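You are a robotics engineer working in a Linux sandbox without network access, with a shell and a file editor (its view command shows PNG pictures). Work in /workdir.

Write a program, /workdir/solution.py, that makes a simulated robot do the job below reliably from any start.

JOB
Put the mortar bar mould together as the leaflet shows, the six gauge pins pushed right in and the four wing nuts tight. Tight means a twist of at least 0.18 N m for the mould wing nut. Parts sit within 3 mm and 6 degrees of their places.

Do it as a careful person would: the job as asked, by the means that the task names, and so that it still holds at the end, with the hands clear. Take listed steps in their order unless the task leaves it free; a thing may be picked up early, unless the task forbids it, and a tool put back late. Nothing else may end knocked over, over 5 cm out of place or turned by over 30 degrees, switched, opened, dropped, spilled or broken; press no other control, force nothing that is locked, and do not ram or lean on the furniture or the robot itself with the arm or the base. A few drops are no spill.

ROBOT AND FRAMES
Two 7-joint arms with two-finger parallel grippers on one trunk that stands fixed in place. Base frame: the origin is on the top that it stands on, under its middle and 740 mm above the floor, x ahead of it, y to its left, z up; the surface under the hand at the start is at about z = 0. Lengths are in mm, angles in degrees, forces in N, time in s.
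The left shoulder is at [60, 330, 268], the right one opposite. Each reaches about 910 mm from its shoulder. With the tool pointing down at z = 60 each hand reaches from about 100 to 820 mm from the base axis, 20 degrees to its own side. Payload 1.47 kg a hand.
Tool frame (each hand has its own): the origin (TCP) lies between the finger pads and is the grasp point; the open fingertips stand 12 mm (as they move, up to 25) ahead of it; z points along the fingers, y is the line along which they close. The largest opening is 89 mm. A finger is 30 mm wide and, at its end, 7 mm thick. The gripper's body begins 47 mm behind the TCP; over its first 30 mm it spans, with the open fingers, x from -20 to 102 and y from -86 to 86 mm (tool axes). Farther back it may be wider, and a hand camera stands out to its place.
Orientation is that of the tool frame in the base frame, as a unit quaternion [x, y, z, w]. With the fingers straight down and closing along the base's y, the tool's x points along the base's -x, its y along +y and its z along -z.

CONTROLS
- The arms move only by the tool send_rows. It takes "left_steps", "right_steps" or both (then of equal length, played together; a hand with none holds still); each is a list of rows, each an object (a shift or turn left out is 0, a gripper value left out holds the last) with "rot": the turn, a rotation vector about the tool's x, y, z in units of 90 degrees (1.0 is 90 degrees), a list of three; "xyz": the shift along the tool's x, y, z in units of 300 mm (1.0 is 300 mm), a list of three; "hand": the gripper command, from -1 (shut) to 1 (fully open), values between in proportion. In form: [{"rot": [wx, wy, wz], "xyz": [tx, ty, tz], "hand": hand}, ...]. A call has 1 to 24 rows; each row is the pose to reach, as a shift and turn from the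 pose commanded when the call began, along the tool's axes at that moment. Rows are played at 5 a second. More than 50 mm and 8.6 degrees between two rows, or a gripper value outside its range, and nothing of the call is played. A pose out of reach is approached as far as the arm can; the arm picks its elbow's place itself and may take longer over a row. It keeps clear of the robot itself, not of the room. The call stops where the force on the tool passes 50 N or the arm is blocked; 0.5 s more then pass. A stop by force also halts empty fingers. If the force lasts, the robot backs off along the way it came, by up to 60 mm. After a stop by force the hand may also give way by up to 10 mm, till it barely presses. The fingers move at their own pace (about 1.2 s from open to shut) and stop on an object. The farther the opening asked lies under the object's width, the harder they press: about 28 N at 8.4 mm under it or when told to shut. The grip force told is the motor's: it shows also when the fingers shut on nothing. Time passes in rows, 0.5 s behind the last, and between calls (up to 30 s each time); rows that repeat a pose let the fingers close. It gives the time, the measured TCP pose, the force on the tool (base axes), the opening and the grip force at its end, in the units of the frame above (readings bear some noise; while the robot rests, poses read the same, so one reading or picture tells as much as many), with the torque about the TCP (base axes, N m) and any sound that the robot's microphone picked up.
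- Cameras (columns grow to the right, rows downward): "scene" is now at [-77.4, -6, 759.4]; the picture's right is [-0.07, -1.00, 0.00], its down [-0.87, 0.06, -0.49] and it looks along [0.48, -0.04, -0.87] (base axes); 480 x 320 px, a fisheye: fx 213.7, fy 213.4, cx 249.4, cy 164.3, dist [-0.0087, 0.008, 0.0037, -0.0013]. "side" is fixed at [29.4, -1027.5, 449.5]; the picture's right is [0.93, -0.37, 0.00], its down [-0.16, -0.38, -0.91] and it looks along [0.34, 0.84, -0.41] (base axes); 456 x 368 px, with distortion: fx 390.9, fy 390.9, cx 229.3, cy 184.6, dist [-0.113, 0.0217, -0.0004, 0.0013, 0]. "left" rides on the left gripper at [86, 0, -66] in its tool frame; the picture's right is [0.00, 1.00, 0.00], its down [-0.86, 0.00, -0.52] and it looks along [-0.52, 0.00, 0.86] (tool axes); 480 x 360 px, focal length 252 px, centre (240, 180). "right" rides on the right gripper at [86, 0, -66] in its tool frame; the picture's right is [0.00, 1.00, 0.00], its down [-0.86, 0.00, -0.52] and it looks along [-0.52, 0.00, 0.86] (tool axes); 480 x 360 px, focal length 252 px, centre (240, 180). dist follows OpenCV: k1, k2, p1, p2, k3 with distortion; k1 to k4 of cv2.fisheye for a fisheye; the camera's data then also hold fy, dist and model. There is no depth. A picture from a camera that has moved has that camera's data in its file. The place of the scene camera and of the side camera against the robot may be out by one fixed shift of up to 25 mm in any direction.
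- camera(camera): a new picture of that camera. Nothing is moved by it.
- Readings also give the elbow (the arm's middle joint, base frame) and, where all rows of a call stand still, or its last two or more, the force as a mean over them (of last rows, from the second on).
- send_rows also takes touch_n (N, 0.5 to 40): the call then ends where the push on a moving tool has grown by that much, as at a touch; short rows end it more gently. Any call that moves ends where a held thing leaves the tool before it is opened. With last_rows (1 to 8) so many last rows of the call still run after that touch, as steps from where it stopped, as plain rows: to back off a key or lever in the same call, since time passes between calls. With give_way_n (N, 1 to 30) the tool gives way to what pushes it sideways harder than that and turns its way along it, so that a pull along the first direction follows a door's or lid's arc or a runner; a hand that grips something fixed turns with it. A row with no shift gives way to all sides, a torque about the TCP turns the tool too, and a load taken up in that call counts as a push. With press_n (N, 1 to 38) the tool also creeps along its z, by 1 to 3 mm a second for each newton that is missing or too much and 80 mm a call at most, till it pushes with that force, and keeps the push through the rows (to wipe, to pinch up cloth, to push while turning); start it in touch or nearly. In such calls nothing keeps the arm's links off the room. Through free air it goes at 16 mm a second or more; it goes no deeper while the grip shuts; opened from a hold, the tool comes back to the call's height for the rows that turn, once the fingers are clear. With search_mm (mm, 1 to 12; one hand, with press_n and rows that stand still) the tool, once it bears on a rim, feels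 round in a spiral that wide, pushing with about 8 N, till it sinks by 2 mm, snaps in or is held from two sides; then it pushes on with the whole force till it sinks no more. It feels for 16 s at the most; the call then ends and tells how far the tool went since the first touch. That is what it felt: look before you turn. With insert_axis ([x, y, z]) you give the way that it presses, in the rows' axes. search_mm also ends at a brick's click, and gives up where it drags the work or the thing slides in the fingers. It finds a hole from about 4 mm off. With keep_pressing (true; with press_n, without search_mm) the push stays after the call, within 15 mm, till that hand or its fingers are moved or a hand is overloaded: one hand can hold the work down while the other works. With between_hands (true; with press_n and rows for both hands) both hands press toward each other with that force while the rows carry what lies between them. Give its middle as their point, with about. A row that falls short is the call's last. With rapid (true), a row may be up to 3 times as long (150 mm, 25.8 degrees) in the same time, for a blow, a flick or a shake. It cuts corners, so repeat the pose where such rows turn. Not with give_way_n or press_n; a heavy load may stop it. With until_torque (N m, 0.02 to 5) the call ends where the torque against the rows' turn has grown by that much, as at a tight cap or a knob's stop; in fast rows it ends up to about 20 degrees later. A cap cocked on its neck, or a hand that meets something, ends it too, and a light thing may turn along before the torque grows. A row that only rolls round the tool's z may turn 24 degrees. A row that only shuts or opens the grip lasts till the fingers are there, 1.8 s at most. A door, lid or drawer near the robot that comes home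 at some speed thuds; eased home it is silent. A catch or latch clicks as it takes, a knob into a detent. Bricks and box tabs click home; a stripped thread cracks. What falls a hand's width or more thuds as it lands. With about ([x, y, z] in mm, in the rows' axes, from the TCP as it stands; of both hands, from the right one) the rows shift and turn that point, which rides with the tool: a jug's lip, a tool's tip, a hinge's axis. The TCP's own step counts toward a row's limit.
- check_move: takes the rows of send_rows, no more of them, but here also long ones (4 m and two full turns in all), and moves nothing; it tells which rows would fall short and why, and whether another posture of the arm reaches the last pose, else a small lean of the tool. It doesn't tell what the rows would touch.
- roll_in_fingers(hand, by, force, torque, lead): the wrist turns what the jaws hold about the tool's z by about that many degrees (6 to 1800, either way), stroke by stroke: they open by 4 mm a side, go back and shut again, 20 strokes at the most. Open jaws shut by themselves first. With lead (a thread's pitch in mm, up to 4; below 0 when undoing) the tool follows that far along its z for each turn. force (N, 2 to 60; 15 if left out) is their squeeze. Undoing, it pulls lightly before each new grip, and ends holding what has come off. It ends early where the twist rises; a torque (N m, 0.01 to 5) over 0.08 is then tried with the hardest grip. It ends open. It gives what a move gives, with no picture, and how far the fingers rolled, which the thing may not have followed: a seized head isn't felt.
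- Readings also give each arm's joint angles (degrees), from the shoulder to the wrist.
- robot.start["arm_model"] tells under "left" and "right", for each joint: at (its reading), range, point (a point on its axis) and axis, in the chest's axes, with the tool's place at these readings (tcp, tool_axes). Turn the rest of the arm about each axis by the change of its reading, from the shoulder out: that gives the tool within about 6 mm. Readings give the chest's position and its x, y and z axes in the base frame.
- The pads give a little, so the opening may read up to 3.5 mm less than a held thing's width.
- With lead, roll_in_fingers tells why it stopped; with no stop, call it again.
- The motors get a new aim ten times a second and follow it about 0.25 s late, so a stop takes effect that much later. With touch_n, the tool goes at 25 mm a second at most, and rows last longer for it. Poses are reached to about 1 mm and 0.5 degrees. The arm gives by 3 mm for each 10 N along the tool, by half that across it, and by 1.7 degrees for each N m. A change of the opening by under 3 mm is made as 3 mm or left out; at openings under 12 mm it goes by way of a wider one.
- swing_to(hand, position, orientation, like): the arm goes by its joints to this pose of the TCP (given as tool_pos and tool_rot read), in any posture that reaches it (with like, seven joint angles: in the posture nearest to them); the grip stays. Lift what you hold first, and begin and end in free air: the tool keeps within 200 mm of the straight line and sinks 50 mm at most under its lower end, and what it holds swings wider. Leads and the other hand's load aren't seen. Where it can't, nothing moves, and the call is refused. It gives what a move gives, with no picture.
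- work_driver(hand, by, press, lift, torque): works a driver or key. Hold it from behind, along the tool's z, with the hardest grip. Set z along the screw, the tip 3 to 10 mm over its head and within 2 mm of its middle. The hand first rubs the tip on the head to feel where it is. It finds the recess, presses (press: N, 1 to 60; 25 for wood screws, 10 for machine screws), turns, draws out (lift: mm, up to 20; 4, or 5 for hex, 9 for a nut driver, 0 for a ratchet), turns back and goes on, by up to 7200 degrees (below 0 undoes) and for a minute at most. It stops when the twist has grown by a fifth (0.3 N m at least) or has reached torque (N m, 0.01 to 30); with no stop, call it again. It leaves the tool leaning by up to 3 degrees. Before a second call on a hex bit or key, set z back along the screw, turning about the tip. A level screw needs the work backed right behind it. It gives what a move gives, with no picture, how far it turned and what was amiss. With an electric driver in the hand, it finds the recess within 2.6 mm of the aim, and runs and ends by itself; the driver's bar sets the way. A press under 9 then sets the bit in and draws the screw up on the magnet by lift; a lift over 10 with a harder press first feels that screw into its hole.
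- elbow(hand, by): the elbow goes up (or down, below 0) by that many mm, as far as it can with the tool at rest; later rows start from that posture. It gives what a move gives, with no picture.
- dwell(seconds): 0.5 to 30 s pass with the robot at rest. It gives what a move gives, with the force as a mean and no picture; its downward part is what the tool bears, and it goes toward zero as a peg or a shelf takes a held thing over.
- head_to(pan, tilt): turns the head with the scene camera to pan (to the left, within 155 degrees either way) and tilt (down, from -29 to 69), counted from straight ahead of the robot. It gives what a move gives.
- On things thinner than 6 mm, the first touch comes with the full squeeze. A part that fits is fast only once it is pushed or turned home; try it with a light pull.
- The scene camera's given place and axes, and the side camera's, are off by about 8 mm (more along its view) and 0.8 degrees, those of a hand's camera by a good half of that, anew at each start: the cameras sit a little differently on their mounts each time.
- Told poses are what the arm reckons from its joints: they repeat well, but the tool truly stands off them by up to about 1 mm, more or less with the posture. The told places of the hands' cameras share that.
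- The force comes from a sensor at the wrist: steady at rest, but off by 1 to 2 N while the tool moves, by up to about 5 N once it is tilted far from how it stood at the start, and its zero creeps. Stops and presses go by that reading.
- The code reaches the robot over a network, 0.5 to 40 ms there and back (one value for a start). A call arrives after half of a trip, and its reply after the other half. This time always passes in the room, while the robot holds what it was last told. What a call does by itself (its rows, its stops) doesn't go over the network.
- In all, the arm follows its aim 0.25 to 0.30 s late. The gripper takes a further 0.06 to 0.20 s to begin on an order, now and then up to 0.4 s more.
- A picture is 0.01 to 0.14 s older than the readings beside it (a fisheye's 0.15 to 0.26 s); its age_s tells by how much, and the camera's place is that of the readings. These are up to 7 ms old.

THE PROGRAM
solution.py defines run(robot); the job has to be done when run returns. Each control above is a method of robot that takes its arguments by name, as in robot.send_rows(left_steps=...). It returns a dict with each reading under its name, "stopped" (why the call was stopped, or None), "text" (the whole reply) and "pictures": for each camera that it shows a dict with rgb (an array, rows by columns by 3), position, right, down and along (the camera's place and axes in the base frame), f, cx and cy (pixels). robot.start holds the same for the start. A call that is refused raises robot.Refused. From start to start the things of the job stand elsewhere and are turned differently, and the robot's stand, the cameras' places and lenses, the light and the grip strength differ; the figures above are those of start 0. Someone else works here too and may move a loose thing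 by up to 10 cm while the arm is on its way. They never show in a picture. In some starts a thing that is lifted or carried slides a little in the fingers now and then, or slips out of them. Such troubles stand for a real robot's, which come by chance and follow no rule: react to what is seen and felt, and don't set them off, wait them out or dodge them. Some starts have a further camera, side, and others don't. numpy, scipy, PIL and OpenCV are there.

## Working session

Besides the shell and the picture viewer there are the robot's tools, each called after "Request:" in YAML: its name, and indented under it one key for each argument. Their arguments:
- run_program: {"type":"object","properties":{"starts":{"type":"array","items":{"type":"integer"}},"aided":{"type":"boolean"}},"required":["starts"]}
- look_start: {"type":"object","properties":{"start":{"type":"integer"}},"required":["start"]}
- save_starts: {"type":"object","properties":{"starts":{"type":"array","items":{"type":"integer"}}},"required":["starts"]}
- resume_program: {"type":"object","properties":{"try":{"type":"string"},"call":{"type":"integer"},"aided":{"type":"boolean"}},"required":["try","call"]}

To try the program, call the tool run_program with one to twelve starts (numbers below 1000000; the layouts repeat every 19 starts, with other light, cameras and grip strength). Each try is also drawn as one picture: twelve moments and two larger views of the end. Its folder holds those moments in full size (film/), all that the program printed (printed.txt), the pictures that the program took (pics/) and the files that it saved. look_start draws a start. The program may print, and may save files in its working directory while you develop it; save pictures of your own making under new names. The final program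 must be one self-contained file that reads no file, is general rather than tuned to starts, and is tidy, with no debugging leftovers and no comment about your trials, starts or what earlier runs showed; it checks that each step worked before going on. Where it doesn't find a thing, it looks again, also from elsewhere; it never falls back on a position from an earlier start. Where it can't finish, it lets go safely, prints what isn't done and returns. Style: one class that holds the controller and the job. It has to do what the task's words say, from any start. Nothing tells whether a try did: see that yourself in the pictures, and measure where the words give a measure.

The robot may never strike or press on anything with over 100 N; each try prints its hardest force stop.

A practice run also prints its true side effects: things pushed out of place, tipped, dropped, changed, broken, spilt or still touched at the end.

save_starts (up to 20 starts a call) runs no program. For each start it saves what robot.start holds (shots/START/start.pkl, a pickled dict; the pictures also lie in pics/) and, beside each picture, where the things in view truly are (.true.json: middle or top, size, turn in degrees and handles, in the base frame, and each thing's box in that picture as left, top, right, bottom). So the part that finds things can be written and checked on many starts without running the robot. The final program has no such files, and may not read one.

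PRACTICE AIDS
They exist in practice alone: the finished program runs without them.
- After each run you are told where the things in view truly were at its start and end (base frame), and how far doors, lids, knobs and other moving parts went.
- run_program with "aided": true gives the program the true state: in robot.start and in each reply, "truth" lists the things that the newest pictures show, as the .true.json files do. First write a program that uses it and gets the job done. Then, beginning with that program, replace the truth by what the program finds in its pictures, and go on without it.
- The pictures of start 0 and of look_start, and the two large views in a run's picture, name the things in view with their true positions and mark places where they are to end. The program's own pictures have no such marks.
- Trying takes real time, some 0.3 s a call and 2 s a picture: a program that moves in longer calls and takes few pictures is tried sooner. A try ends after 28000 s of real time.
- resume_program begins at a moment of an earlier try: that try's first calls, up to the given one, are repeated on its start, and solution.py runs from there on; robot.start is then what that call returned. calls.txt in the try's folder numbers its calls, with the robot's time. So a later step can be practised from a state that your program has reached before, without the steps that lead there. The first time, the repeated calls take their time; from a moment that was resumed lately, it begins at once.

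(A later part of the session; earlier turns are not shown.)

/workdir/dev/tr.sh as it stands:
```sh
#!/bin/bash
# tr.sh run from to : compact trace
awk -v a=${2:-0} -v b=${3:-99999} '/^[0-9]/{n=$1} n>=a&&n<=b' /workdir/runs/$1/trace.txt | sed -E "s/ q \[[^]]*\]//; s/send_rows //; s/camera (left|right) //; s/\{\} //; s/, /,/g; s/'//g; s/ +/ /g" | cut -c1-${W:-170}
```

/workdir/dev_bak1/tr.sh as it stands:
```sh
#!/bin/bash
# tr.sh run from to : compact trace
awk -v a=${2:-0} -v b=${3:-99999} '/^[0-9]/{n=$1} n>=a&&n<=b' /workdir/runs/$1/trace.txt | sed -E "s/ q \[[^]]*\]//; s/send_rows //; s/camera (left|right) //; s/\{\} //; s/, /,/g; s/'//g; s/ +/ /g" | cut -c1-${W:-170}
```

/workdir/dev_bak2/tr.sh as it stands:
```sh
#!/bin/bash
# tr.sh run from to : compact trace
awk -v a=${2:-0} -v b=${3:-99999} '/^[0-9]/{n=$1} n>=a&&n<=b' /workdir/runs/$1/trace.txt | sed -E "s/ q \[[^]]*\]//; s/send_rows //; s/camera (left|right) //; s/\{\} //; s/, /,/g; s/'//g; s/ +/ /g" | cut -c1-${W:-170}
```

Request:
run_program:
  starts: [5,10,4,6]
  aided: true

```text
start 5: the program ran to its end; ended at 1653 s after 939 calls; force stops 1, the hardest at 76 N; side effects: none; picture: runs/040_start5/film.png
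truly, at the start (base frame, mm): mould base middle [287.0, 239.0, 33.0], turned -161.0 degrees; end plate middle [572.0, 330.0, 20.0], turned 38.0 degrees; gauge pin middle [642.0, 391.0, 7.0], turned -132.0 degrees; gauge pin middle [719.0, 341.0, 7.0], turned 148.0 degrees; gauge pin middle [649.0, 214.0, 7.0], turned -150.0 degrees; mould wall middle [378.0, 489.0, 20.0], turned 140.0 degrees; mould wall middle [522.0, 547.0, 20.0], turned -120.0 degrees; end plate middle [401.0, 101.0, 20.0], turned -54.0 degrees; gauge pin middle [183.0, 19.0, 7.0], turned 65.0 degrees; gauge pin middle [213.0, -57.0, 7.0], turned 39.0 degrees; mould wall middle [120.0, 136.0, 20.0], turned 121.0 degrees; mould wall middle [75.0, -167.0, 20.0], turned 164.0 degrees; mould wing nut middle [455.0, 71.0, 6.0], turned 54.0 degrees; mould wing nut middle [517.0, 205.0, 6.0], turned -70.0 degrees; mould wing nut middle [281.0, -23.0, 6.0], turned 131.0 degrees; mould wing nut middle [264.0, -72.0, 6.0], turned 178.0 degrees
truly, at the end (base frame, mm): mould base middle [310.0, 240.0, 33.0], turned -172.0 degrees; end plate middle [395.0, 252.0, 32.0], turned -172.0 degrees; gauge pin middle [397.0, 253.0, 32.0], turned -172.0 degrees; gauge pin middle [391.0, 302.0, 32.0], turned -172.0 degrees; gauge pin middle [216.0, 278.0, 32.0], turned 8.0 degrees; mould wall middle [321.0, 166.0, 32.0], turned -172.0 degrees; mould wall middle [314.0, 216.0, 32.0], turned -172.0 degrees; end plate middle [225.0, 229.0, 32.0], turned 8.0 degrees; gauge pin middle [230.0, 179.0, 32.0], turned 8.0 degrees; gauge pin middle [404.0, 203.0, 32.0], turned -172.0 degrees; gauge pin middle [223.0, 229.0, 32.0], turned 9.0 degrees; mould wall middle [299.0, 315.0, 32.0], turned -172.0 degrees; mould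 wall middle [306.0, 265.0, 32.0], turned 8.0 degrees; mould wing nut middle [213.0, 319.0, 69.0], turned 38.0 degrees; mould wing nut middle [408.0, 162.0, 69.0], turned -38.0 degrees; mould wing nut middle [238.0, 139.0, 69.0], turned -170.0 degrees
Giving up: advance did not succeed
Not done: 1 x nut not fitted, 4 x nut not tight

start 10: the program ran to its end; ended at 1317 s after 730 calls; force stops 0; side effects: none; picture: runs/040_start10/film.png
truly, at the start (base frame, mm): mould base middle [286.0, 255.0, 33.0], turned 7.0 degrees; end plate middle [202.0, 490.0, 20.0], turned -22.0 degrees; gauge pin middle [444.0, 374.0, 7.0], turned -139.0 degrees; gauge pin middle [362.0, 478.0, 7.0], turned 144.0 degrees; gauge pin middle [597.0, 435.0, 7.0], turned -157.0 degrees; mould wall middle [474.0, 621.0, 20.0], turned 49.0 degrees; mould wall middle [333.0, 622.0, 20.0], turned -92.0 degrees; end plate middle [377.0, 84.0, 20.0], turned -97.0 degrees; gauge pin middle [311.0, -35.0, 7.0], turned 90.0 degrees; gauge pin middle [387.0, -67.0, 7.0], turned 87.0 degrees; gauge pin middle [390.0, 8.0, 7.0], turned -28.0 degrees; mould wall middle [187.0, -137.0, 20.0], turned 82.0 degrees; mould wall middle [464.0, -213.0, 20.0], turned -58.0 degrees; mould wing nut middle [443.0, 247.0, 6.0], turned 144.0 degrees; mould wing nut middle [480.0, 323.0, 11.0], turned -36.0 degrees; mould wing nut middle [507.0, 123.0, 11.0], turned -97.0 degrees
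truly, at the end (base frame, mm): mould base middle [303.0, 237.0, 33.0], turned -4.0 degrees; end plate middle [388.0, 232.0, 32.0], turned 176.0 degrees; gauge pin middle [388.0, 182.0, 32.0], turned 176.0 degrees; gauge pin middle [394.0, 281.0, 32.0], turned 176.0 degrees; gauge pin middle [285.0, 0.0, 7.0], turned 0.0 degrees; mould wall middle [301.0, 212.0, 32.0], turned -4.0 degrees; mould wall middle [305.0, 262.0, 32.0], turned 176.0 degrees; end plate middle [217.0, 242.0, 32.0], turned -3.0 degrees; gauge pin middle [391.0, 231.0, 32.0], turned 177.0 degrees; gauge pin middle [215.0, 243.0, 32.0], turned -3.0 degrees; gauge pin middle [212.0, 192.0, 32.0], turned -3.0 degrees; mould wall middle [307.0, 312.0, 32.0], turned 176.0 degrees; mould wall middle [298.0, 162.0, 32.0], turned -4.0 degrees; mould wing nut middle [443.0, 247.0, 6.0], turned 144.0 degrees; mould wing nut middle [480.0, 323.0, 11.0], turned -36.0 degrees; mould wing nut middle [507.0, 123.0, 11.0], turned -97.0 degrees
Giving up: advance did not succeed
Not done: 1 x pin not fitted, 4 x nut not fitted, pins not checked, 4 x nut not tight

start 4: the program ran to its end; ended at 283 s after 180 calls; force stops 0; side effects: none; picture: runs/040_start4/film.png
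truly, at the start (base frame, mm): mould base middle [344.0, -61.0, 33.0], turned 107.0 degrees; end plate middle [99.0, 152.0, 20.0], turned -40.0 degrees; gauge pin middle [362.0, 173.0, 7.0], turned -169.0 degrees; gauge pin middle [525.0, 147.0, 7.0], turned -91.0 degrees; gauge pin middle [458.0, 134.0, 7.0], turned -102.0 degrees; mould wall middle [288.0, 230.0, 20.0], turned -95.0 degrees; mould wall middle [509.0, 290.0, 20.0], turned -77.0 degrees; end plate middle [336.0, -223.0, 20.0], turned 87.0 degrees; gauge pin middle [393.0, -310.0, 7.0], turned -22.0 degrees; gauge pin middle [369.0, -362.0, 7.0], turned -123.0 degrees; gauge pin middle [452.0, -380.0, 7.0], turned 128.0 degrees; mould wall middle [215.0, -366.0, 20.0], turned 109.0 degrees; mould wall middle [539.0, -496.0, 20.0], turned -158.0 degrees; mould wing nut middle [412.0, 105.0, 11.0], turned -112.0 degrees; mould wing nut middle [533.0, 86.0, 6.0], turned 162.0 degrees; mould wing nut middle [535.0, -151.0, 6.0], turned -113.0 degrees
truly, at the end (base frame, mm): mould base middle [344.0, -61.0, 33.0], turned 107.0 degrees; end plate middle [99.0, 152.0, 20.0], turned -40.0 degrees; gauge pin middle [362.0, 173.0, 7.0], turned -169.0 degrees; gauge pin middle [525.0, 147.0, 7.0], turned -91.0 degrees; gauge pin middle [458.0, 134.0, 7.0], turned -102.0 degrees; mould wall middle [288.0, 230.0, 20.0], turned -95.0 degrees; mould wall middle [509.0, 290.0, 20.0], turned -77.0 degrees; end plate middle [370.0, -144.0, 32.0], turned 107.0 degrees; gauge pin middle [393.0, -310.0, 7.0], turned -22.0 degrees; gauge pin middle [369.0, -362.0, 7.0], turned -123.0 degrees; gauge pin middle [452.0, -380.0, 7.0], turned 128.0 degrees; mould wall middle [215.0, -366.0, 20.0], turned 109.0 degrees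; mould wall middle [539.0, -496.0, 20.0], turned -158.0 degrees; mould wing nut middle [412.0, 105.0, 11.0], turned -112.0 degrees; mould wing nut middle [533.0, 86.0, 6.0], turned 162.0 degrees; mould wing nut middle [535.0, -151.0, 6.0], turned -113.0 degrees
Giving up: advance did not succeed
Not done: 1 x plate not fitted, 4 x wall not fitted, 6 x pin not fitted, 4 x nut not fitted, pins not checked, 4 x nut not tight

start 6: the program ran to its end; ended at 1437 s after 790 calls; force stops 0; side effects: none; picture: runs/040_start6/film.png
truly, at the start (base frame, mm): mould base middle [379.0, 202.0, 33.0], turned -88.0 degrees; end plate middle [221.0, 426.0, 20.0], turned -154.0 degrees; gauge pin middle [353.0, 462.0, 7.0], turned -67.0 degrees; gauge pin middle [408.0, 363.0, 7.0], turned -75.0 degrees; gauge pin middle [426.0, 542.0, 7.0], turned -87.0 degrees; mould wall middle [554.0, 548.0, 20.0], turned -101.0 degrees; mould wall middle [305.0, 624.0, 20.0], turned 83.0 degrees; end plate middle [145.0, -38.0, 20.0], turned -131.0 degrees; gauge pin middle [293.0, -34.0, 7.0], turned 104.0 degrees; gauge pin middle [405.0, 57.0, 7.0], turned 84.0 degrees; gauge pin middle [482.0, 5.0, 7.0], turned 104.0 degrees; mould wall middle [169.0, 73.0, 20.0], turned -9.0 degrees; mould wall middle [211.0, 201.0, 20.0], turned 112.0 degrees; mould wing nut middle [464.0, 389.0, 11.0], turned -54.0 degrees; mould wing nut middle [545.0, 365.0, 11.0], turned -56.0 degrees; mould wing nut middle [522.0, 175.0, 11.0], turned -97.0 degrees
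truly, at the end (base frame, mm): mould base middle [379.0, 202.0, 33.0], turned -88.0 degrees; end plate middle [383.0, 116.0, 32.0], turned 92.0 degrees; gauge pin middle [326.0, 287.0, 32.0], turned -88.0 degrees; gauge pin middle [376.0, 290.0, 32.0], turned -88.0 degrees; gauge pin middle [426.0, 292.0, 32.0], turned -88.0 degrees; mould wall middle [305.0, 198.0, 32.0], turned -88.0 degrees; mould wall middle [355.0, 200.0, 32.0], turned -88.0 degrees; end plate middle [376.0, 287.0, 32.0], turned -88.0 degrees; gauge pin middle [333.0, 111.0, 32.0], turned 93.0 degrees; mould wall middle [454.0, 205.0, 32.0], turned -88.0 degrees; mould wall middle [405.0, 203.0, 32.0], turned 92.0 degrees; mould wing nut middle [467.0, 291.0, 63.0], turned -95.0 degrees; mould wing nut middle [285.0, 284.0, 63.0], turned -88.0 degrees; mould wing nut middle [292.0, 112.0, 63.0], turned -172.0 degrees; mould wing nut middle [474.0, 119.0, 63.0], turned 141.0 degrees
The mould is assembled and its nuts are tight.
```

```bash
cd /workdir/dev; for s in 4 10; do echo == $s; grep -E "MISHAP|PULL|FOUND|ASIDE|DRAG|RETRIEVE|HOW|REFUSED|PICK" ../runs/040_start$s/trace.txt | cut -c1-200 | uniq -c | tail -42; done
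```

```text
== 4
      1    # PICK left plate [ 335. -223.   20.] -12 36 True 0.4
      1    # PICK right plate [ 98. 152.  20.] -12 36 True 1.9
      1    # MISHAP Mishap('the plate is not where it was') ['fit_next', 'pick_up', 'pick_up', 'grasp', 'locate']
      1    # PICK right plate [ 99. 153.  20.] -12 36 True 1.1
      1    # MISHAP Mishap('the plate is not where it was') ['fit_next', 'pick_up', 'pick_up', 'grasp', 'locate']
      1    # PICK right plate [ 99. 152.  20.] -12 36 True 1.0
      1    # MISHAP Mishap('the plate is not where it was') ['fit_next', 'pick_up', 'pick_up', 'grasp', 'locate']
      1    # PICK right plate [ 99. 153.  20.] -12 36 True 1.1
      1    # MISHAP Mishap('the plate is not where it was') ['fit_next', 'pick_up', 'pick_up', 'grasp', 'locate']
      1    # PICK right plate [ 99. 153.  20.] -12 36 True 1.1
      1    # MISHAP Mishap('the plate is not where it was') ['fit_next', 'pick_up', 'pick_up', 'grasp', 'locate']
      1    # PICK right plate [ 99. 153.  20.] -12 36 True 1.1
      1    # MISHAP Mishap('the plate is not where it was') ['fit_next', 'pick_up', 'pick_up', 'grasp', 'locate']
      1    # PICK right plate [100. 153.  20.] -12 36 True 1.1
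      1    # MISHAP Mishap('the plate is not where it was') ['fit_next', 'pick_up', 'pick_up', 'grasp', 'locate']
      1    # PICK right plate [ 99. 153.  20.] -12 36 True 1.1
      1    # MISHAP Mishap('the plate is not where it was') ['fit_next', 'pick_up', 'pick_up', 'grasp', 'locate']
      1    # PICK right plate [ 99. 153.  20.] -12 36 True 1.1
      1    # MISHAP Mishap('the plate is not where it was') ['fit_next', 'pick_up', 'pick_up', 'grasp', 'locate']
      1    # PICK right plate [ 99. 153.  20.] -12 36 True 1.1
      1    # MISHAP Mishap('the plate is not where it was') ['fit_next', 'pick_up', 'pick_up', 'grasp', 'locate']
      1    # PICK right plate [ 99. 153.  20.] -12 36 True 1.1
      1    # MISHAP Mishap('the plate is not where it was') ['fit_next', 'pick_up', 'pick_up', 'grasp', 'locate']
      1    # PICK right plate [ 98. 153.  20.] -12 36 True 1.1
      1    # MISHAP Mishap('the plate is not where it was') ['fit_next', 'pick_up', 'pick_up', 'grasp', 'locate']
      1    # PICK right plate [ 99. 153.  20.] -12 36 True 1.1
      1    # MISHAP Mishap('the plate is not where it was') ['fit_next', 'pick_up', 'pick_up', 'grasp', 'locate']
      1    # PICK right plate [ 99. 153.  20.] -12 36 True 1.1
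      1    # MISHAP Mishap('the plate is not where it was') ['fit_next', 'pick_up', 'pick_up', 'grasp', 'locate']
      1    # PICK right plate [ 99. 153.  20.] -12 36 True 1.1
      1    # MISHAP Mishap('the plate is not where it was') ['fit_next', 'pick_up', 'pick_up', 'grasp', 'locate']
      1    # PICK right plate [ 99. 153.  20.] -12 36 True 1.1
      1    # MISHAP Mishap('the plate is not where it was') ['fit_next', 'pick_up', 'pick_up', 'grasp', 'locate']
== 10
      1    # PICK left wall [ 187. -137.   20.] -12 36 True 1.2
      1    # PICK left pin [386. -67.   7.] 0 32 True 1.6
      1    # MISHAP Mishap('the pin is not clear to see') ['fit_next', 'pick_up', 'pick_up', 'grasp']
      1    # PICK left pin [310. -33.   7.] 0 32 True 1.2
      1    # PICK left pin [444. 375.   7.] 0 32 True 1.7
      1    # PICK left pin [360. 478.   7.] 0 32 True 1.8
      1    # PICK right pin [389.   8.   7.] 0 32 True 2.7
      1    # PICK right pin [386. -66.   7.] 0 32 True 6.5
      1    # MISHAP Mishap('the pin is not where it was') ['fit_next', 'pick_up', 'pick_up', 'grasp', 'locate']
      1    # PICK right pin [ 389. -147.    7.] 0 32 True 3.2
      1    # PICK left pin [595. 437.   7.] 0 24 True 23.2
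      1    # ASIDE pin False 1 [462 t=896.2 real=1371]
      1    # PICK right pin [318. -37.   7.] -15 32 True 4.9
      1    # ASIDE pin False 1 [484 t=937.7 real=1420]
      1    # PICK right pin [284.   0.   7.] -15 32 True 3.9
      1    # ASIDE pin False 1 [501 t=965.0 real=1454]
      1    # PICK right pin [284.   0.   7.] -15 32 True 3.9
      1    # ASIDE pin False 1 [518 t=991.2 real=1487]
      1    # PICK right pin [284.   0.   7.] -15 32 True 3.9
      1    # ASIDE pin False 1 [535 t=1017.0 real=1519]
      1    # PICK right pin [284.   0.   7.] -15 32 True 3.9
      1    # ASIDE pin False 1 [552 t=1041.3 real=1547]
      1    # PICK right pin [284.   0.   7.] -15 32 True 3.9
      1    # ASIDE pin False 1 [569 t=1066.6 real=1578]
      1    # PICK right pin [284.   0.   7.] -15 32 True 3.9
      1    # ASIDE pin False 1 [586 t=1092.2 real=1607]
      1    # PICK right pin [284.   0.   7.] -15 32 True 3.9
      1    # ASIDE pin False 1 [603 t=1119.0 real=1640]
      1    # PICK right pin [284.   0.   7.] -15 32 True 3.9
      1    # ASIDE pin False 1 [620 t=1143.9 real=1669]
      1    # PICK right pin [284.   0.   7.] -15 32 True 3.9
      1    # ASIDE pin False 1 [637 t=1170.4 real=1699]
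      1    # PICK right pin [284.   0.   7.] -15 32 True 3.9
      1    # ASIDE pin False 1 [654 t=1196.1 real=1730]
      1    # PICK right pin [284.   0.   7.] -15 32 True 3.9
      1    # ASIDE pin False 1 [671 t=1222.1 real=1760]
      1    # PICK right pin [284.   0.   7.] -15 32 True 3.9
      1    # ASIDE pin False 1 [688 t=1247.7 real=1790]
      1    # PICK right pin [284.   0.   7.] -15 32 True 3.9
      1    # ASIDE pin False 1 [705 t=1272.9 real=1819]
      1    # PICK right pin [284.   0.   7.] -15 32 True 3.9
      1    # ASIDE pin False 1 [722 t=1299.0 real=1849]
```

```bash
cd /workdir/dev; cat v.py w2.py x.py; grep -E "camera" ../runs/040_start4/trace.txt | tail -32 | head -12; grep -E "PULL|FOUND" ../runs/040_start10/trace.txt;  W=200 ./tr.sh 040_start10 484 503
```

```text
"python3 v.py run n n n : pictures with model overlay"
from dbg import *
run=sys.argv[1]; ims=[]; scale=int(os.environ.get('Z',1))
for n in sys.argv[2:]:
    j,v,d=restore(f'/workdir/runs/{run}/v{int(n):03d}.pkl'); C=inv(v.camera)
    if os.environ.get('RAW'): ims.append(cv2.resize(v.rgb,None,fx=scale,fy=scale,interpolation=cv2.INTER_CUBIC)); continue
    try:
        if j.load: j.sight_load(v)
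    except Mishap as m: print(m)
    r=j.fit_mould(v,j.base); print(n,d['where'],'mould',round(r.score,2),r.count)
    if r.score>.5: j.base,j.plates=r.base,r.plates
    I={}
    things=[(k,j.seat(k,i)) for k in('wall','pin') for i in j.fitted[k]]+[('plate',j.base@j.plates[i]) for i in j.fitted['plate']]
    bl=[p for k,t in things for p in placed_solids(SHAPES[k],C@t)]
    draw([(v,SHAPES['base'],C@j.base,bl,False)]+[(v,SHAPES[k],C@t,[],False) for k,t in things if k=='plate'],scale,(255,0,0),I)
    draw([(v,SHAPES[p.kind],C@p.pose,[],False) for p in j.loose],scale,(0,0,255),I)
    if j.load: draw([(v,SHAPES[j.load.kind],C@v.tool@j.load.grip,[],False)],scale,(255,255,0),I)
    ims+=list(I.values())
sheet(ims,'/workdir/pics/s.png',min(len(ims),3 if scale==1 else 2),1)
"python3 w2.py run:n ... : load overlay, cropped: before (cyan) and after (red)"
from dbg import *
ims=[]
for a in sys.argv[1:]:
    run,n=a.split(':'); j,v,d=restore(f'/workdir/runs/{run}/v{int(n):03d}.pkl'); C=inv(v.camera); g=j.load.grip
    play=np.array(PLAY['wall']); k=j.fit_load(v,g,play*(0.02,1,0.02,1,0.02,1))
    r=j.sight_load(v,'pick_up' in d['where'][-1:]); print(a,'kept',round(k.score,2),k.count,'best',round(r.score,2),r.count,j.err(j.load.kind,v.tool@j.load.grip))
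    fingers=[box_solid(box,C@v.tool) for box in finger_boxes(v.width)]
    I={}; draw([(v,CLOSE_SHAPES[j.load.kind],C@v.tool@g,fingers,True)],4,(0,255,255),I)
    if j.load.grip is not g: draw([(v,CLOSE_SHAPES[j.load.kind],C@v.tool@j.load.grip,fingers,True)],4,(255,0,0),I)
    ims.append(I[id(v)][170*4:360*4,195*4:290*4])
sheet(ims,'/workdir/pics/s.png',min(len(ims),4),1)
"python3 x.py run:n ... : crop round the loose part or load nearest to the tool, raw | overlay"
from dbg import *
ims=[]
for a in sys.argv[1:]:
    run,n=a.split(':'); j,v,d=restore(f'/workdir/runs/{run}/v{int(n):03d}.pkl'); C=inv(v.camera)
    if j.load: kind,pose=j.load.kind,v.tool@j.load.grip
    else: p=min(j.loose,key=lambda p:np.linalg.norm((p.spot-carry(v.tool,(0,0,30)))[:2])); kind,pose=p.kind,p.pose
    c=project(v,middle(kind,pose)).round().astype(int); R=40; Z=4
    I={}; draw([(v,SHAPES[kind],C@pose,[],True)],Z,(0,255,255),I); im=np.pad(I[id(v)],((R*Z,R*Z),(R*Z,R*Z),(0,0)))
    ims.append(im[c[1]*Z:(c[1]+2*R)*Z,c[0]*Z:(c[0]+2*R)*Z].copy()); cv2.putText(ims[-1],a[9:],(2,14),0,.5,(255,0,0),1)
sheet(ims,'/workdir/pics/s.png',min(len(ims),4),1)
79 camera left v023 ['sink_bar', 'level_bar', 'level_bar']
88 camera right v024 ['pick_up', 'grasp', 'locate']
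91 camera right v025 ['advance', 'fit_next', 'search']
94 camera right v026 ['pick_up', 'grasp', 'locate']
97 camera right v027 ['advance', 'fit_next', 'search']
100 camera right v028 ['pick_up', 'grasp', 'locate']
103 camera right v029 ['advance', 'fit_next', 'search']
106 camera right v030 ['pick_up', 'grasp', 'locate']
109 camera right v031 ['advance', 'fit_next', 'search']
112 camera right v032 ['pick_up', 'grasp', 'locate']
115 camera right v033 ['advance', 'fit_next', 'search']
118 camera right v034 ['pick_up', 'grasp', 'locate']
   # PULL left 2 [ 23. -31.   0.] [ 27. -27.] -2 0 [50 t=73.8 real=118]
   # FOUND [285.4 254.7] 6.7 err[ -0.6   0.7 -32.9] yaw-0.3 tilt0 [63 t=123.9 real=155]
   # PULL left 2 [ 23. -31.   0.] [ 27. -27.] -2 0 [63 t=123.9 real=185]
   # FOUND [286.1 254. ] 6.6 err[ -0.9   0.  -33. ] yaw-0.4 tilt0 [76 t=172.5 real=223]
   # PULL left 2 [ 23. -31.   0.] [ 27. -27.] -2 0 [76 t=172.5 real=253]
   # FOUND [286.7 253.3] 6.4 err[ -0.3   0.3 -32.9] yaw0.4 tilt0 [89 t=221.2 real=293]
   # PULL left 3 [ 45. -36.   0.] [ 19. -16.] -15 1 [89 t=221.2 real=321]
   # FOUND [301.9 237.2] -3.7 err[ -1.1   0.2 -32.8] yaw0.3 tilt0 [102 t=272.2 real=362]
484 v108 [fit_next,pick_up,pick_up]
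 # load pin 0.80 134 [-0.8 -0.1 -0. -1.5 0.5 0.1] err[ 1.1 -1. 0.2] yaw0.7 tilt0
 # ASIDE pin False 1 [484 t=937.7 real=1420]
485 swing_to right 0 t 946.4 [264.8,-0.8,128.3] F [0.1,1.4,0.9] T [-0.25,-0.05,0.03] w 16.0 16.4 
486 v109 [deliver,set_aside,set_aside]
 # load pin 0.85 134 [ 0. -0. -0. 0.1 0.3 -0.1] err[-0.5 -0.2 0. ] yaw0.0 tilt2
487 right 6 t 948.3 [265.2,0.0,40.1] F [0.3,1.3,0.9] T [-0.23,-0.03,0.03] w 16.0 17.0 
488 right 13 {touch_n: 4} t 951.5 [265.2,0.2,28.8] F [-0.2,1.1,3.3] T [-0.28,-0.05,0.03] w 16.0 16.9 
489 right 1 t 952.6 [265.4,0.4,28.5] F [0.0,2.6,3.7] T [-0.3,-0.08,0.06] w 31.7 0.1 
490 right 3 t 953.7 [264.7,-0.2,128.0] F [0.1,1.5,0.9] T [-0.26,-0.05,0.04] w 31.7 0.1 
 # STEP fit_next (pin,) False 953.7
 # PICK right pin [284. 0. 7.] -15 32 True 3.9
491 right 1 t 955.1 [264.7,-0.2,128.0] F [0.1,1.5,1.3] T [-0.26,-0.06,0.04] w 51.7 0.1 
492 swing_to right 0 t 955.9 [264.5,-0.4,129.0] F [0.1,1.4,1.3] T [-0.23,-0.06,0.03] w 51.7 0.1 
493 v110 [pick_up,grasp,locate]
494 right 1 t 957.4 [264.3,-0.4,128.9] F [0.1,1.6,1.1] T [-0.26,-0.05,0.03] w 31.7 0.1 
495 right 5 t 958.9 [264.8,1.0,68.5] F [0.1,1.4,1.2] T [-0.23,-0.06,0.02] w 31.7 0.1 
496 v111 [pick_up,pick_up,grasp]
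497 right 1 t 959.9 [265.2,-0.1,61.2] F [0.0,1.6,0.9] T [-0.26,-0.05,0.04] w 31.7 0.0 
498 right 7 {touch_n: 6} t 961.9 [264.7,0.5,28.4] F [0.0,1.4,1.0] T [-0.24,-0.05,0.04] w 31.7 0.0 
499 right 1 t 963.0 [264.6,0.4,28.3] F [0.0,1.3,1.3] T [-0.24,-0.07,0.04] w 16.0 17.8 
500 right 7 t 965.0 [264.4,-0.0,128.2] F [0.0,1.5,0.8] T [-0.25,-0.07,0.03] w 16.0 18.1 
501 v112 [fit_next,pick_up,pick_up]
 # load pin 0.79 131 [-1. 0.1 -0. -0.3 0.2 -0.4] err[-0.8 0.2 -0.1] yaw-0.8 tilt0
 # ASIDE pin False 1 [501 t=965.0 real=1454]
502 swing_to right 0 t 972.0 [265.1,-1.0,128.6] F [0.0,1.4,0.8] T [-0.24,-0.07,0.04] w 16.0 17.3 
503 v113 [deliver,set_aside,set_aside]
 # load pin 0.79 133 [ 0.1 0.1 -0. -0.1 0.2 -0.2] err[-0.9 0.2 0.4] yaw-0.1 tilt0
```

```bash
cd /workdir/dev; W=220 ./tr.sh 040_start10 50 63;  W=220 ./tr.sh 040_start10 92 100; python3 v.py 040_start4 24 25
```

```text
50 v013 [survey,persist,search]
 # PULL left 2 [ 23. -31. 0.] [ 27. -27.] -2 0 [50 t=73.8 real=118]
51 left 1 t 106.1 [340.2,578.0,250.0] F [-0.8,-0.8,0.5] T [0.13,-0.1,0.06] w 30.4 0.0 
52 swing_to left 0 t 108.6 [381.2,174.9,179.5] F [-0.6,-0.3,0.3] T [0.04,-0.09,0.0] w 30.1 0.1 
53 v014 [advance,advance,make_room]
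 # mould 0.81 336 [ 0.07 0.79 0.02 -0.12 0. 0. 0. 0. 0. 0. ] err[ -1.2 1. -33.1] yaw-0.1 tilt0
54 left 6 t 110.4 [381.5,175.7,98.8] F [-0.5,-0.4,0.2] T [0.05,-0.08,0.01] w 30.1 0.1 
55 left 5 {touch_n: 6} t 112.0 [381.9,175.6,78.5] F [-0.7,-0.3,0.4] T [0.03,-0.11,0.0] w 30.1 0.0 
56 left 1 t 113.5 [381.5,175.4,79.2] F [-2.2,-1.8,0.1] T [0.02,-0.08,-0.01] w 5.6 27.2 
57 left 14 {touch_n: 30} t 116.4 [403.4,147.9,78.8] F [-0.1,-0.1,0.0] T [0.02,-0.03,-0.01] w 0.0 21.0 stopped in row 13 (left hand): the held thing left the tool; the commanded pose is now the 
58 left 1 t 117.8 [402.9,148.0,78.3] F [-0.8,0.0,0.1] T [0.0,-0.11,0.0] w 30.1 0.0 
59 left 7 t 119.7 [403.2,148.1,179.3] F [-0.5,-0.3,0.2] T [0.04,-0.09,-0.01] w 30.1 0.0 
 # STEP make_room (plate,) None 119.7
60 left 1 t 121.3 [403.3,148.1,179.1] F [-1.0,-0.1,0.1] T [0.02,-0.15,-0.01] w 87.7 0.0 
61 swing_to left 0 t 123.1 [299.7,228.1,251.8] F [-0.3,-0.5,0.1] T [0.07,-0.05,0.02] w 87.7 0.0 
62 left 1 t 123.9 [299.9,227.9,252.1] F [-0.3,-0.4,-0.1] T [0.06,-0.06,0.02] w 87.7 0.0 
63 v015 [find_mould,find_mould,look_at]
 # FOUND [285.4 254.7] 6.7 err[ -0.6 0.7 -32.9] yaw-0.3 tilt0 [63 t=123.9 real=155]
 # PULL left 2 [ 23. -31. 0.] [ 27. -27.] -2 0 [63 t=123.9 real=185]
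92 v020 [advance,advance,make_room]
 # mould 0.94 244 [-0.32 0.45 0.07 0.06 0. 0. 0. 0. 0. 0. ] err[ -0.7 0.7 -32.9] yaw0.5 tilt0
93 left 6 t 257.0 [361.3,353.0,98.6] F [-0.9,-0.9,0.0] T [0.14,-0.13,0.0] w 29.5 0.0 
94 left 4 {touch_n: 6} t 258.4 [361.9,353.0,79.1] F [-0.9,-0.7,0.0] T [0.1,-0.15,0.0] w 29.5 0.0 
95 left 1 t 259.7 [362.0,353.5,79.0] F [0.0,1.6,0.0] T [0.14,-0.12,0.02] w 5.6 27.5 
96 left 20 {touch_n: 30} t 264.3 [403.1,318.9,73.3] F [-2.6,5.4,-3.9] T [0.21,-0.13,-0.03] w 5.6 27.1 
97 left 1 t 266.0 [403.1,318.9,73.3] F [-0.8,-0.6,-0.4] T [0.09,-0.13,0.0] w 30.1 0.2 
98 left 7 t 268.0 [405.8,316.7,179.8] F [-0.5,-0.6,-0.2] T [0.1,-0.09,0.01] w 30.1 0.1 
 # STEP make_room (plate,) None 268.0
99 left 1 t 269.6 [405.9,316.8,179.7] F [-0.7,-0.8,-0.3] T [0.11,-0.11,0.0] w 87.7 0.0 
100 swing_to left 0 t 271.4 [305.9,238.4,311.4] F [-0.8,-1.1,0.0] T [0.17,-0.12,0.02] w 87.7 0.1 
24 ['pick_up', 'grasp', 'locate'] mould 0.82 29
25 ['advance', 'fit_next', 'search'] mould 0.74 480
```

View /workdir/pics/s.png

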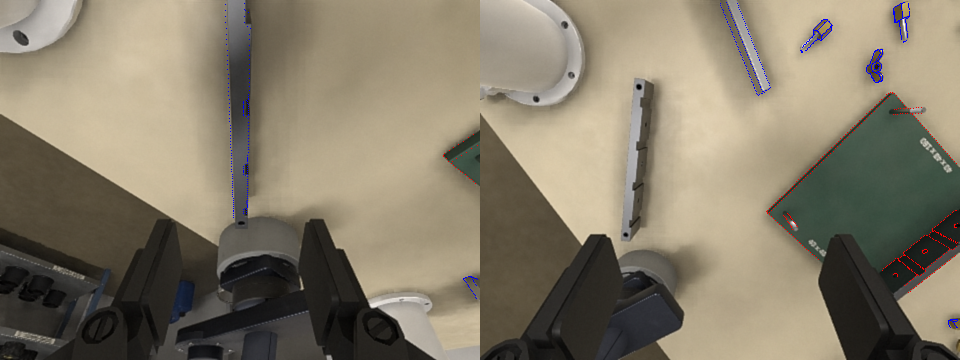

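```bash
cd /workdir/dev; for s in 5 6; do echo == $s; grep -E "MISHAP|PULL|FOUND|ASIDE|DRAG|RETRIEVE|HOW|REFUSED|PICK|wings" ../runs/040_start$s/trace.txt | cut -c1-170 | sed 's/   # //' | uniq -c | tail -75; done; grep -n "force" ../runs/040_start5/trace.txt | grep -v "as much as was asked" | cut -c1-260
```

```text
== 5
      1 PULL left 3 [58.  4.  0.] [32. 16.] -13 0 [69 t=107.8 real=155]
      1 FOUND [294.5 244.1] 15.6 err[ -0.5   0.1 -32.9] yaw-0.4 tilt0 [82 t=156.8 real=190]
      1 PULL left 3 [ 38. -10.   0.] [19.  0.] -10 0 [82 t=156.8 real=223]
      1 FOUND [301.8 241.7] 11.8 err[ -0.2   0.7 -33. ] yaw-0.2 tilt0 [95 t=205.0 real=263]
      1 PULL left 3 [ 37. -12.   0.] [19. -1.] -10 0 [95 t=205.0 real=292]
      1 FOUND [308.4 239.7] 8.5 err[ -0.6   0.7 -32.9] yaw0.5 tilt0 [108 t=254.6 real=332]
      1 PULL left 3 [20.  3.  0.] [13.  8.] -4 0 [108 t=254.6 real=358]
      1 FOUND [310.5 240.6] 7.8 err[  0.5   0.6 -32.9] yaw-0.2 tilt0 [121 t=301.7 real=394]
      1 PICK left plate [572. 330.  20.] -12 36 True 0.7
      1 PICK right plate [401. 102.  20.] 0 36 True 1.8
      1 PICK left wall [378. 490.  20.] -12 36 True 1.0
      1 PICK left wall [522. 547.  20.] -12 36 True 0.5
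      1 PICK left wall [  75. -166.   20.] -12 36 True 1.6
      1 PICK right wall [120. 137.  20.] 0 36 True 2.2
      1 PICK left pin [212. -57.   7.] 0 32 True 2.2
      1 PICK left pin [641. 391.   7.] 0 32 True 1.6
      1 PICK left pin [717. 342.   7.] 0 32 True 1.5
      1 PICK right pin [182.  20.   7.] 0 32 True 2.9
      1 PICK right pin [ 309. -180.    7.] 0 32 True 3.5
      1 MISHAP Mishap('the pin is not clear to see') ['fit_next', 'pick_up', 'pick_up', 'grasp']
      1 PICK right pin [ 309. -180.    7.] 0 32 True 6.7
      1 MISHAP Mishap('the pin is not where it was') ['fit_next', 'pick_up', 'pick_up', 'grasp', 'locate']
      1 PICK right pin [ 267. -143.    7.] 15 32 True 3.1
      1 PICK left pin [648. 215.   7.] 0 32 True 20.8
      1 ASIDE pin False 1 [493 t=945.9 real=1445]
      1 PICK right pin [359.   4.   7.] -15 32 True 4.5
      1 ASIDE pin False 1 [514 t=980.1 real=1487]
      1 PICK right pin [324.  40.   7.] -15 32 True 3.8
      1 PICK left lying nut [281. -23.   6.] 0 50 True 1.7
      1 PICK left lying nut [263. -72.   6.] 0 50 True 1.3
      1 PICK left lying nut [516. 206.   6.] 0 50 True 2.1
      1 PICK left lying nut [454.  71.   6.] 25 50 True 7.7
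      1 MISHAP Mishap('the nut slipped out of the fingers') ['fit_next', 'deliver', 'start_nut', 'feel_in', 'wiggle', 'play', 'check_load']
      1 RETRIEVE nut [173. 290.  10.] 0.0 0 [682 t=1252.0 real=1835]
      1 MISHAP Mishap('the nut is not where it was') ['fit_next', 'retrieve', 'retrieve']
      1 PICK left lying nut [199. 377.   6.] -35 50 True 6.6
      1 MISHAP Mishap('the nut is not where it was') ['fit_next', 'pick_up', 'pick_up', 'grasp', 'locate']
      1 RETRIEVE nut [168. 296.  10.] 0.0 0 [701 t=1277.1 real=1863]
      1 MISHAP Mishap('the nut is not where it was') ['fit_next', 'retrieve', 'retrieve']
      1 RETRIEVE nut [169. 296.  11.] 0.0 0 [711 t=1291.0 real=1878]
      1 MISHAP Mishap('the nut is not where it was') ['fit_next', 'retrieve', 'retrieve']
      1 RETRIEVE nut [169. 296.  10.] 0.0 0 [721 t=1302.8 real=1892]
      1 MISHAP Mishap('the nut is not where it was') ['fit_next', 'retrieve', 'retrieve']
      1 PICK right nut [226. 386.  10.] 20 50 True 5.5
      1 MISHAP Mishap('the nut is not where it was') ['fit_next', 'pick_up', 'pick_up', 'grasp', 'locate']
      1 RETRIEVE upturned nut [185. 311.  10.] 0.0 0 [752 t=1345.4 real=1938]
      1 MISHAP Mishap('the nut is not where it was') ['fit_next', 'retrieve', 'retrieve']
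      1 RETRIEVE nut [186. 333.  10.] 0.0 0 [758 t=1354.3 real=1948]
      1 MISHAP Mishap('the nut is not where it was') ['fit_next', 'retrieve', 'retrieve']
      1 RETRIEVE nut [178. 305.  10.] 0.0 0 [770 t=1370.6 real=1964]
      1 MISHAP Mishap('the nut is not where it was') ['fit_next', 'retrieve', 'retrieve']
      1 PICK left lying nut [199. 376.   6.] -35 50 True 6.5
      1 MISHAP Mishap('the nut is not where it was') ['fit_next', 'pick_up', 'pick_up', 'grasp', 'locate']
      1 RETRIEVE nut [169. 295.  10.] 0.0 0 [934 t=1645.7 real=2240]
      1 MISHAP Mishap('the nut is not where it was') ['fit_next', 'retrieve', 'retrieve']
== 6
      1 PICK left plate [145. -37.  20.] -12 36 True 0.9
      1 PICK right plate [221. 427.  20.] 30 36 True 2.8
      1 PICK right wall [168.  74.  20.] -12 36 True 0.7
      1 PICK right wall [211. 202.  20.] -12 36 True 1.0
      1 PICK left wall [304. 624.  20.] -12 36 True 1.2
      1 PICK left wall [553. 549.  20.] -12 36 True 1.1
      1 PICK left pin [480.   5.   7.] 0 32 True 1.5
      1 PICK left pin [292. -33.   7.] 0 32 True 1.5
      1 PICK left pin [404.  59.   7.] 0 32 True 1.6
      1 PICK left pin [424. 543.   7.] 0 32 True 1.9
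      1 PICK left pin [408. 364.   7.] 0 32 True 2.1
      1 PICK left pin [351. 463.   7.] 0 32 True 3.6
      1 PICK left nut [463. 390.  10.] 0 30 True 0.8
      1 PICK left lying nut [ 449. -107.    6.] 0 50 True 2.0
      1 PICK left nut [521. 175.  11.] 0 30 True 2.4
      1 PICK left nut [544. 366.  11.] 20 30 True 3.5
      1 wings 73.6 [580 t=1035.7 real=1674]
      1 wings 73.9 [650 t=1169.2 real=1919]
      1 wings 73.4 [714 t=1293.6 real=2133]
      1 wings 74.0 [782 t=1426.2 real=2408]
1152:916 swing_to left 0 {} t 1617.9 [-85.4, 104.1, 472.9] F [0.8, 2.3, -1.0] T [-0.32, 0.16, -0.09] w 88.3 0.0 q [90, -42, 14, 111, 15, 102, -15] stopped (left hand): the force on the tool passed its limit at 76 N (the readings are from 
```

```bash
cd /workdir/dev; W=200 ./tr.sh 040_start5 640 682; W=230 ./tr.sh 040_start5 910 920; grep -E "^91[3-7] " ../runs/040_start5/trace.txt | grep -o "q \[[^]]*\]"; grep -n "916 " ../runs/040_start5/trace.txt | cut -c200-; grep -B1 "not clear" ../runs/040_start{5,10}/trace.txt | cut -c1-120
```

```text
640 left 3 t 1178.4 [422.0,172.8,80.1] F [0.1,0.2,-0.5] T [-0.02,0.02,0.01] w 35.6 17.1 
641 left 24 {touch_n: 8} t 1183.7 [422.1,173.6,76.1] F [0.6,0.0,-0.5] T [-0.03,0.0,0.01] w 35.6 16.8 
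642 left 24 {touch_n: 6} t 1189.2 [422.4,173.2,72.1] F [-0.2,0.8,3.2] T [-0.06,0.06,-0.01] w 35.6 17.4 stopped in row 24 (left hand): the force on the tool changed by as much as was asked; the 
643 left 1 t 1190.3 [422.2,173.2,70.2] F [0.1,0.4,-0.4] T [-0.04,0.01,0.01] w 50.5 0.1 
644 left 5 t 1191.9 [421.5,172.9,170.5] F [-0.1,0.3,-0.6] T [-0.06,0.04,0.02] w 50.5 0.1 
 # STEP fit_next (nut,) True 1191.9
 # PICK left lying nut [454. 71. 6.] 25 50 True 7.7
645 left 1 t 1193.6 [421.8,172.9,170.4] F [0.0,0.3,-0.7] T [-0.06,0.05,0.02] w 70.4 0.1 
646 swing_to left 0 t 1195.8 [484.5,205.7,202.6] F [0.2,0.6,-0.6] T [-0.08,0.03,0.02] w 70.4 0.1 
647 swing_to left 0 t 1198.2 [449.8,225.9,162.4] F [0.0,0.2,-0.4] T [-0.02,0.02,0.02] w 70.4 0.0 
648 swing_to left 0 t 1200.4 [459.5,50.6,140.6] F [0.1,0.0,-0.3] T [0.02,0.03,0.01] w 70.4 0.1 
649 swing_to left 0 t 1202.4 [456.9,69.4,127.6] F [-0.1,0.0,-0.3] T [0.02,-0.01,0.02] w 70.4 0.0 
650 v137 [pick_up,grasp,locate]
651 left 1 t 1203.8 [456.8,69.2,127.4] F [-0.1,-0.1,-0.2] T [0.03,-0.01,0.0] w 50.5 0.0 
652 left 5 t 1205.4 [457.9,68.7,66.9] F [0.0,0.0,-0.2] T [0.02,0.0,0.01] w 50.5 0.0 
653 v138 [pick_up,pick_up,grasp]
654 left 1 t 1206.6 [458.0,69.4,59.9] F [-0.1,0.0,-0.2] T [0.02,-0.01,0.0] w 50.5 0.2 
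655 left 1 t 1207.9 [457.0,68.6,60.0] F [-0.1,0.0,-0.1] T [0.03,-0.04,0.0] w 17.1 0.0 
656 left 2 t 1208.8 [448.4,75.1,48.9] F [-0.2,-0.1,-0.1] T [0.03,-0.04,-0.01] w 17.1 0.0 
657 left 8 {touch_n: 6} t 1211.0 [448.9,75.5,36.7] F [-1.2,0.2,4.6] T [0.01,0.06,0.01] w 17.1 0.1 
658 left 6 t 1212.7 [448.7,75.5,44.8] F [-0.2,-0.1,-0.4] T [0.04,-0.01,0.0] w 17.1 0.1 
659 left 1 t 1214.1 [448.7,75.4,44.8] F [0.0,0.0,-0.3] T [0.03,0.0,0.01] w 50.5 0.0 
660 left 2 t 1215.0 [457.1,69.1,43.3] F [0.0,-0.1,-0.2] T [0.03,-0.01,0.0] w 50.5 0.1 
661 left 4 {touch_n: 6} t 1216.3 [457.0,69.1,28.1] F [0.0,-0.2,-0.1] T [0.04,-0.01,0.0] w 50.5 0.0 
662 left 1 t 1217.7 [457.3,69.3,28.5] F [0.2,0.0,0.2] T [0.04,0.0,0.0] w 35.6 19.1 
663 left 7 t 1219.6 [458.5,68.9,129.1] F [0.1,-0.3,-0.8] T [0.07,0.03,-0.01] w 35.6 18.8 
664 v139 [fit_next,pick_up,pick_up]
 # load nut 0.82 160 [ 0. -0.1 0. -0.1 -0.4 0.5] err[-0.6 0.1 -0.2] yaw-1.3 tilt90
665 swing_to left 0 t 1220.9 [455.7,108.0,155.0] F [-0.2,-0.1,-0.6] T [0.04,-0.02,0.0] w 35.6 19.0 
666 swing_to left 0 t 1226.4 [269.7,392.8,209.6] F [0.3,0.4,-0.3] T [-0.04,0.01,-0.05] w 35.6 18.5 
667 swing_to left 0 t 1227.3 [214.9,341.6,170.3] F [0.5,0.2,-0.4] T [-0.03,0.01,-0.08] w 35.6 18.6 
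668 v140 [advance,fit_next,deliver]
 # load nut 0.64 135 [ 0.3 0.1 0. -0. -1. 0.5] err[-0.3 1.4 -0.3] yaw-13.4 tilt2
 # mould 0.92 329 [ 0.03 0.42 0.24 -0.28 -0.04 -0.1 0.09 0.01 0.09 -0.02] err[ -0.1 1.1 -33.3] yaw0.0 tilt0
669 left 6 t 1229.3 [215.6,340.6,102.7] F [0.6,0.1,-0.3] T [-0.01,0.03,-0.1] w 35.6 18.9 
670 v141 [fit_next,deliver,start_nut]
 # mould 0.84 345 [ 0.03 -1.13 -0.08 -0.66 -0.01 -0.09 0.04 0.01 0.01 -0. ] err[ 0.1 -0. -33.7] yaw-0.0 tilt0
671 left 2 t 1230.4 [215.4,339.0,84.1] F [0.1,0.4,-0.3] T [-0.04,-0.01,-0.03] w 35.6 18.6 
672 left 3 t 1231.6 [214.8,339.8,81.1] F [0.3,0.4,-0.3] T [-0.04,0.01,-0.05] w 35.6 18.7 
673 left 24 {touch_n: 8} t 1236.9 [215.1,340.0,77.1] F [0.1,1.2,-0.7] T [-0.06,0.0,-0.05] w 35.3 18.5 
674 left 24 {touch_n: 6} t 1239.4 [215.6,340.1,73.9] F [0.3,0.4,-0.1] T [-0.03,0.01,-0.05] w 32.9 0.8 stopped in row 11 (left hand): the held thing left the tool; the commanded pose is now the 
 # MISHAP Mishap(the nut slipped out of the fingers) [fit_next,deliver,start_nut,feel_in,wiggle,play,check_load]
675 left 1 t 1240.3 [215.6,340.1,73.9] F [0.5,0.2,-0.1] T [-0.02,0.02,-0.07] w 45.0 0.2 
676 left 16 {touch_n: 20} t 1244.1 [215.2,340.2,153.8] F [0.4,0.4,-0.2] T [-0.04,0.0,-0.07] w 45.0 0.0 
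677 left 1 t 1245.9 [215.2,340.1,153.6] F [0.2,0.3,-0.2] T [-0.04,0.0,-0.05] w 88.3 0.1 
678 swing_to left 0 t 1248.1 [340.7,243.9,196.0] F [0.0,0.0,-0.1] T [0.01,0.0,0.0] w 88.3 0.0 
679 left 1 t 1248.8 [340.5,244.3,195.8] F [0.0,0.0,-0.1] T [0.02,0.0,0.0] w 88.3 0.1 
680 v142 [search,look_down,look_at]
 # mould 0.91 658 [-0.17 1.18 -0.08 -0.6 -0.14 0.09 0.11 0.02 0.33 0. ] err[ -0.2 1.1 -33.6] yaw-0.1 tilt0
681 swing_to left 0 t 1252.0 [359.3,405.0,249.5] F [0.0,-0.1,0.0] T [0.03,-0.01,0.0] w 88.3 0.1 
682 v143 [advance,fit_next,search]
 # RETRIEVE nut [173. 290. 10.] 0.0 0 [682 t=1252.0 real=1835]
910 swing_to left 0 t 1605.5 [423.7,446.3,357.9] F [0.4,0.0,-0.2] T [0.01,0.05,-0.01] w 88.3 0.1 
911 swing_to left 0 t 1607.9 [374.8,152.4,523.5] F [0.1,0.0,-0.4] T [0.0,0.0,-0.02] w 88.3 0.1 
912 swing_to left 0 t 1609.6 [100.9,70.4,694.1] F [0.4,-0.1,-0.4] T [-0.03,0.0,-0.07] w 88.3 0.0 
913 swing_to left 0 t 1612.5 [-34.5,299.9,821.9] F [0.6,0.2,-0.6] T [-0.07,0.0,-0.1] w 88.3 0.1 
914 swing_to left 0 t 1614.5 [124.8,158.8,753.1] F [0.6,0.3,-0.8] T [-0.11,0.03,-0.07] w 88.3 0.0 
915 swing_to left 0 t 1616.0 [79.8,-11.6,570.6] F [0.7,0.3,-0.6] T [-0.07,0.08,-0.05] w 88.3 0.1 
916 swing_to left 0 t 1617.9 [-85.4,104.1,472.9] F [0.8,2.3,-1.0] T [-0.32,0.16,-0.09] w 88.3 0.0 stopped (left hand): the force on the tool passed its limit at 76 N (the readings are from 
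917 swing_to left 0 t 1618.6 [-85.3,105.0,475.5] F [0.4,-0.1,-0.4] T [0.02,0.05,0.0] w 88.3 0.1 stopped (left hand): the arm was blocked (arm near the robots body); the commanded pose i 
918 swing_to left 0 t 1620.3 [-115.9,130.2,452.0] F [0.4,0.1,-0.3] T [0.02,0.05,0.0] w 88.3 0.1 
919 swing_to left 0 t 1623.0 [-228.2,156.5,361.8] F [0.4,-0.1,-0.4] T [0.04,0.05,0.02] w 88.3 0.0 
920 swing_to left 0 t 1625.0 [-188.4,118.5,248.5] F [0.4,-0.2,-0.3] T [0.03,0.04,0.01] w 88.3 0.1 
q [5, -52, -33, 89, 100, 129, -45]
q [31, -45, -19, 103, 77, 109, -30]
q [59, -39, -5, 116, 54, 87, -16]
q [90, -42, 14, 111, 15, 102, -15]
q [90, -42, 14, 111, 15, 102, -15]
s limit at 76 N (the readings are from 
../runs/040_start5/trace.txt-450 camera right v102 ['pick_up', 'pick_up', 'grasp']
../runs/040_start5/trace.txt:   # MISHAP Mishap('the pin is not clear to see') ['fit_next', 'pick_up', 'pick_up', 'grasp
--
../runs/040_start10/trace.txt-320 camera left v080 ['pick_up', 'pick_up', 'grasp']
../runs/040_start10/trace.txt:   # MISHAP Mishap('the pin is not clear to see') ['fit_next', 'pick_up', 'pick_up', 'gras
```

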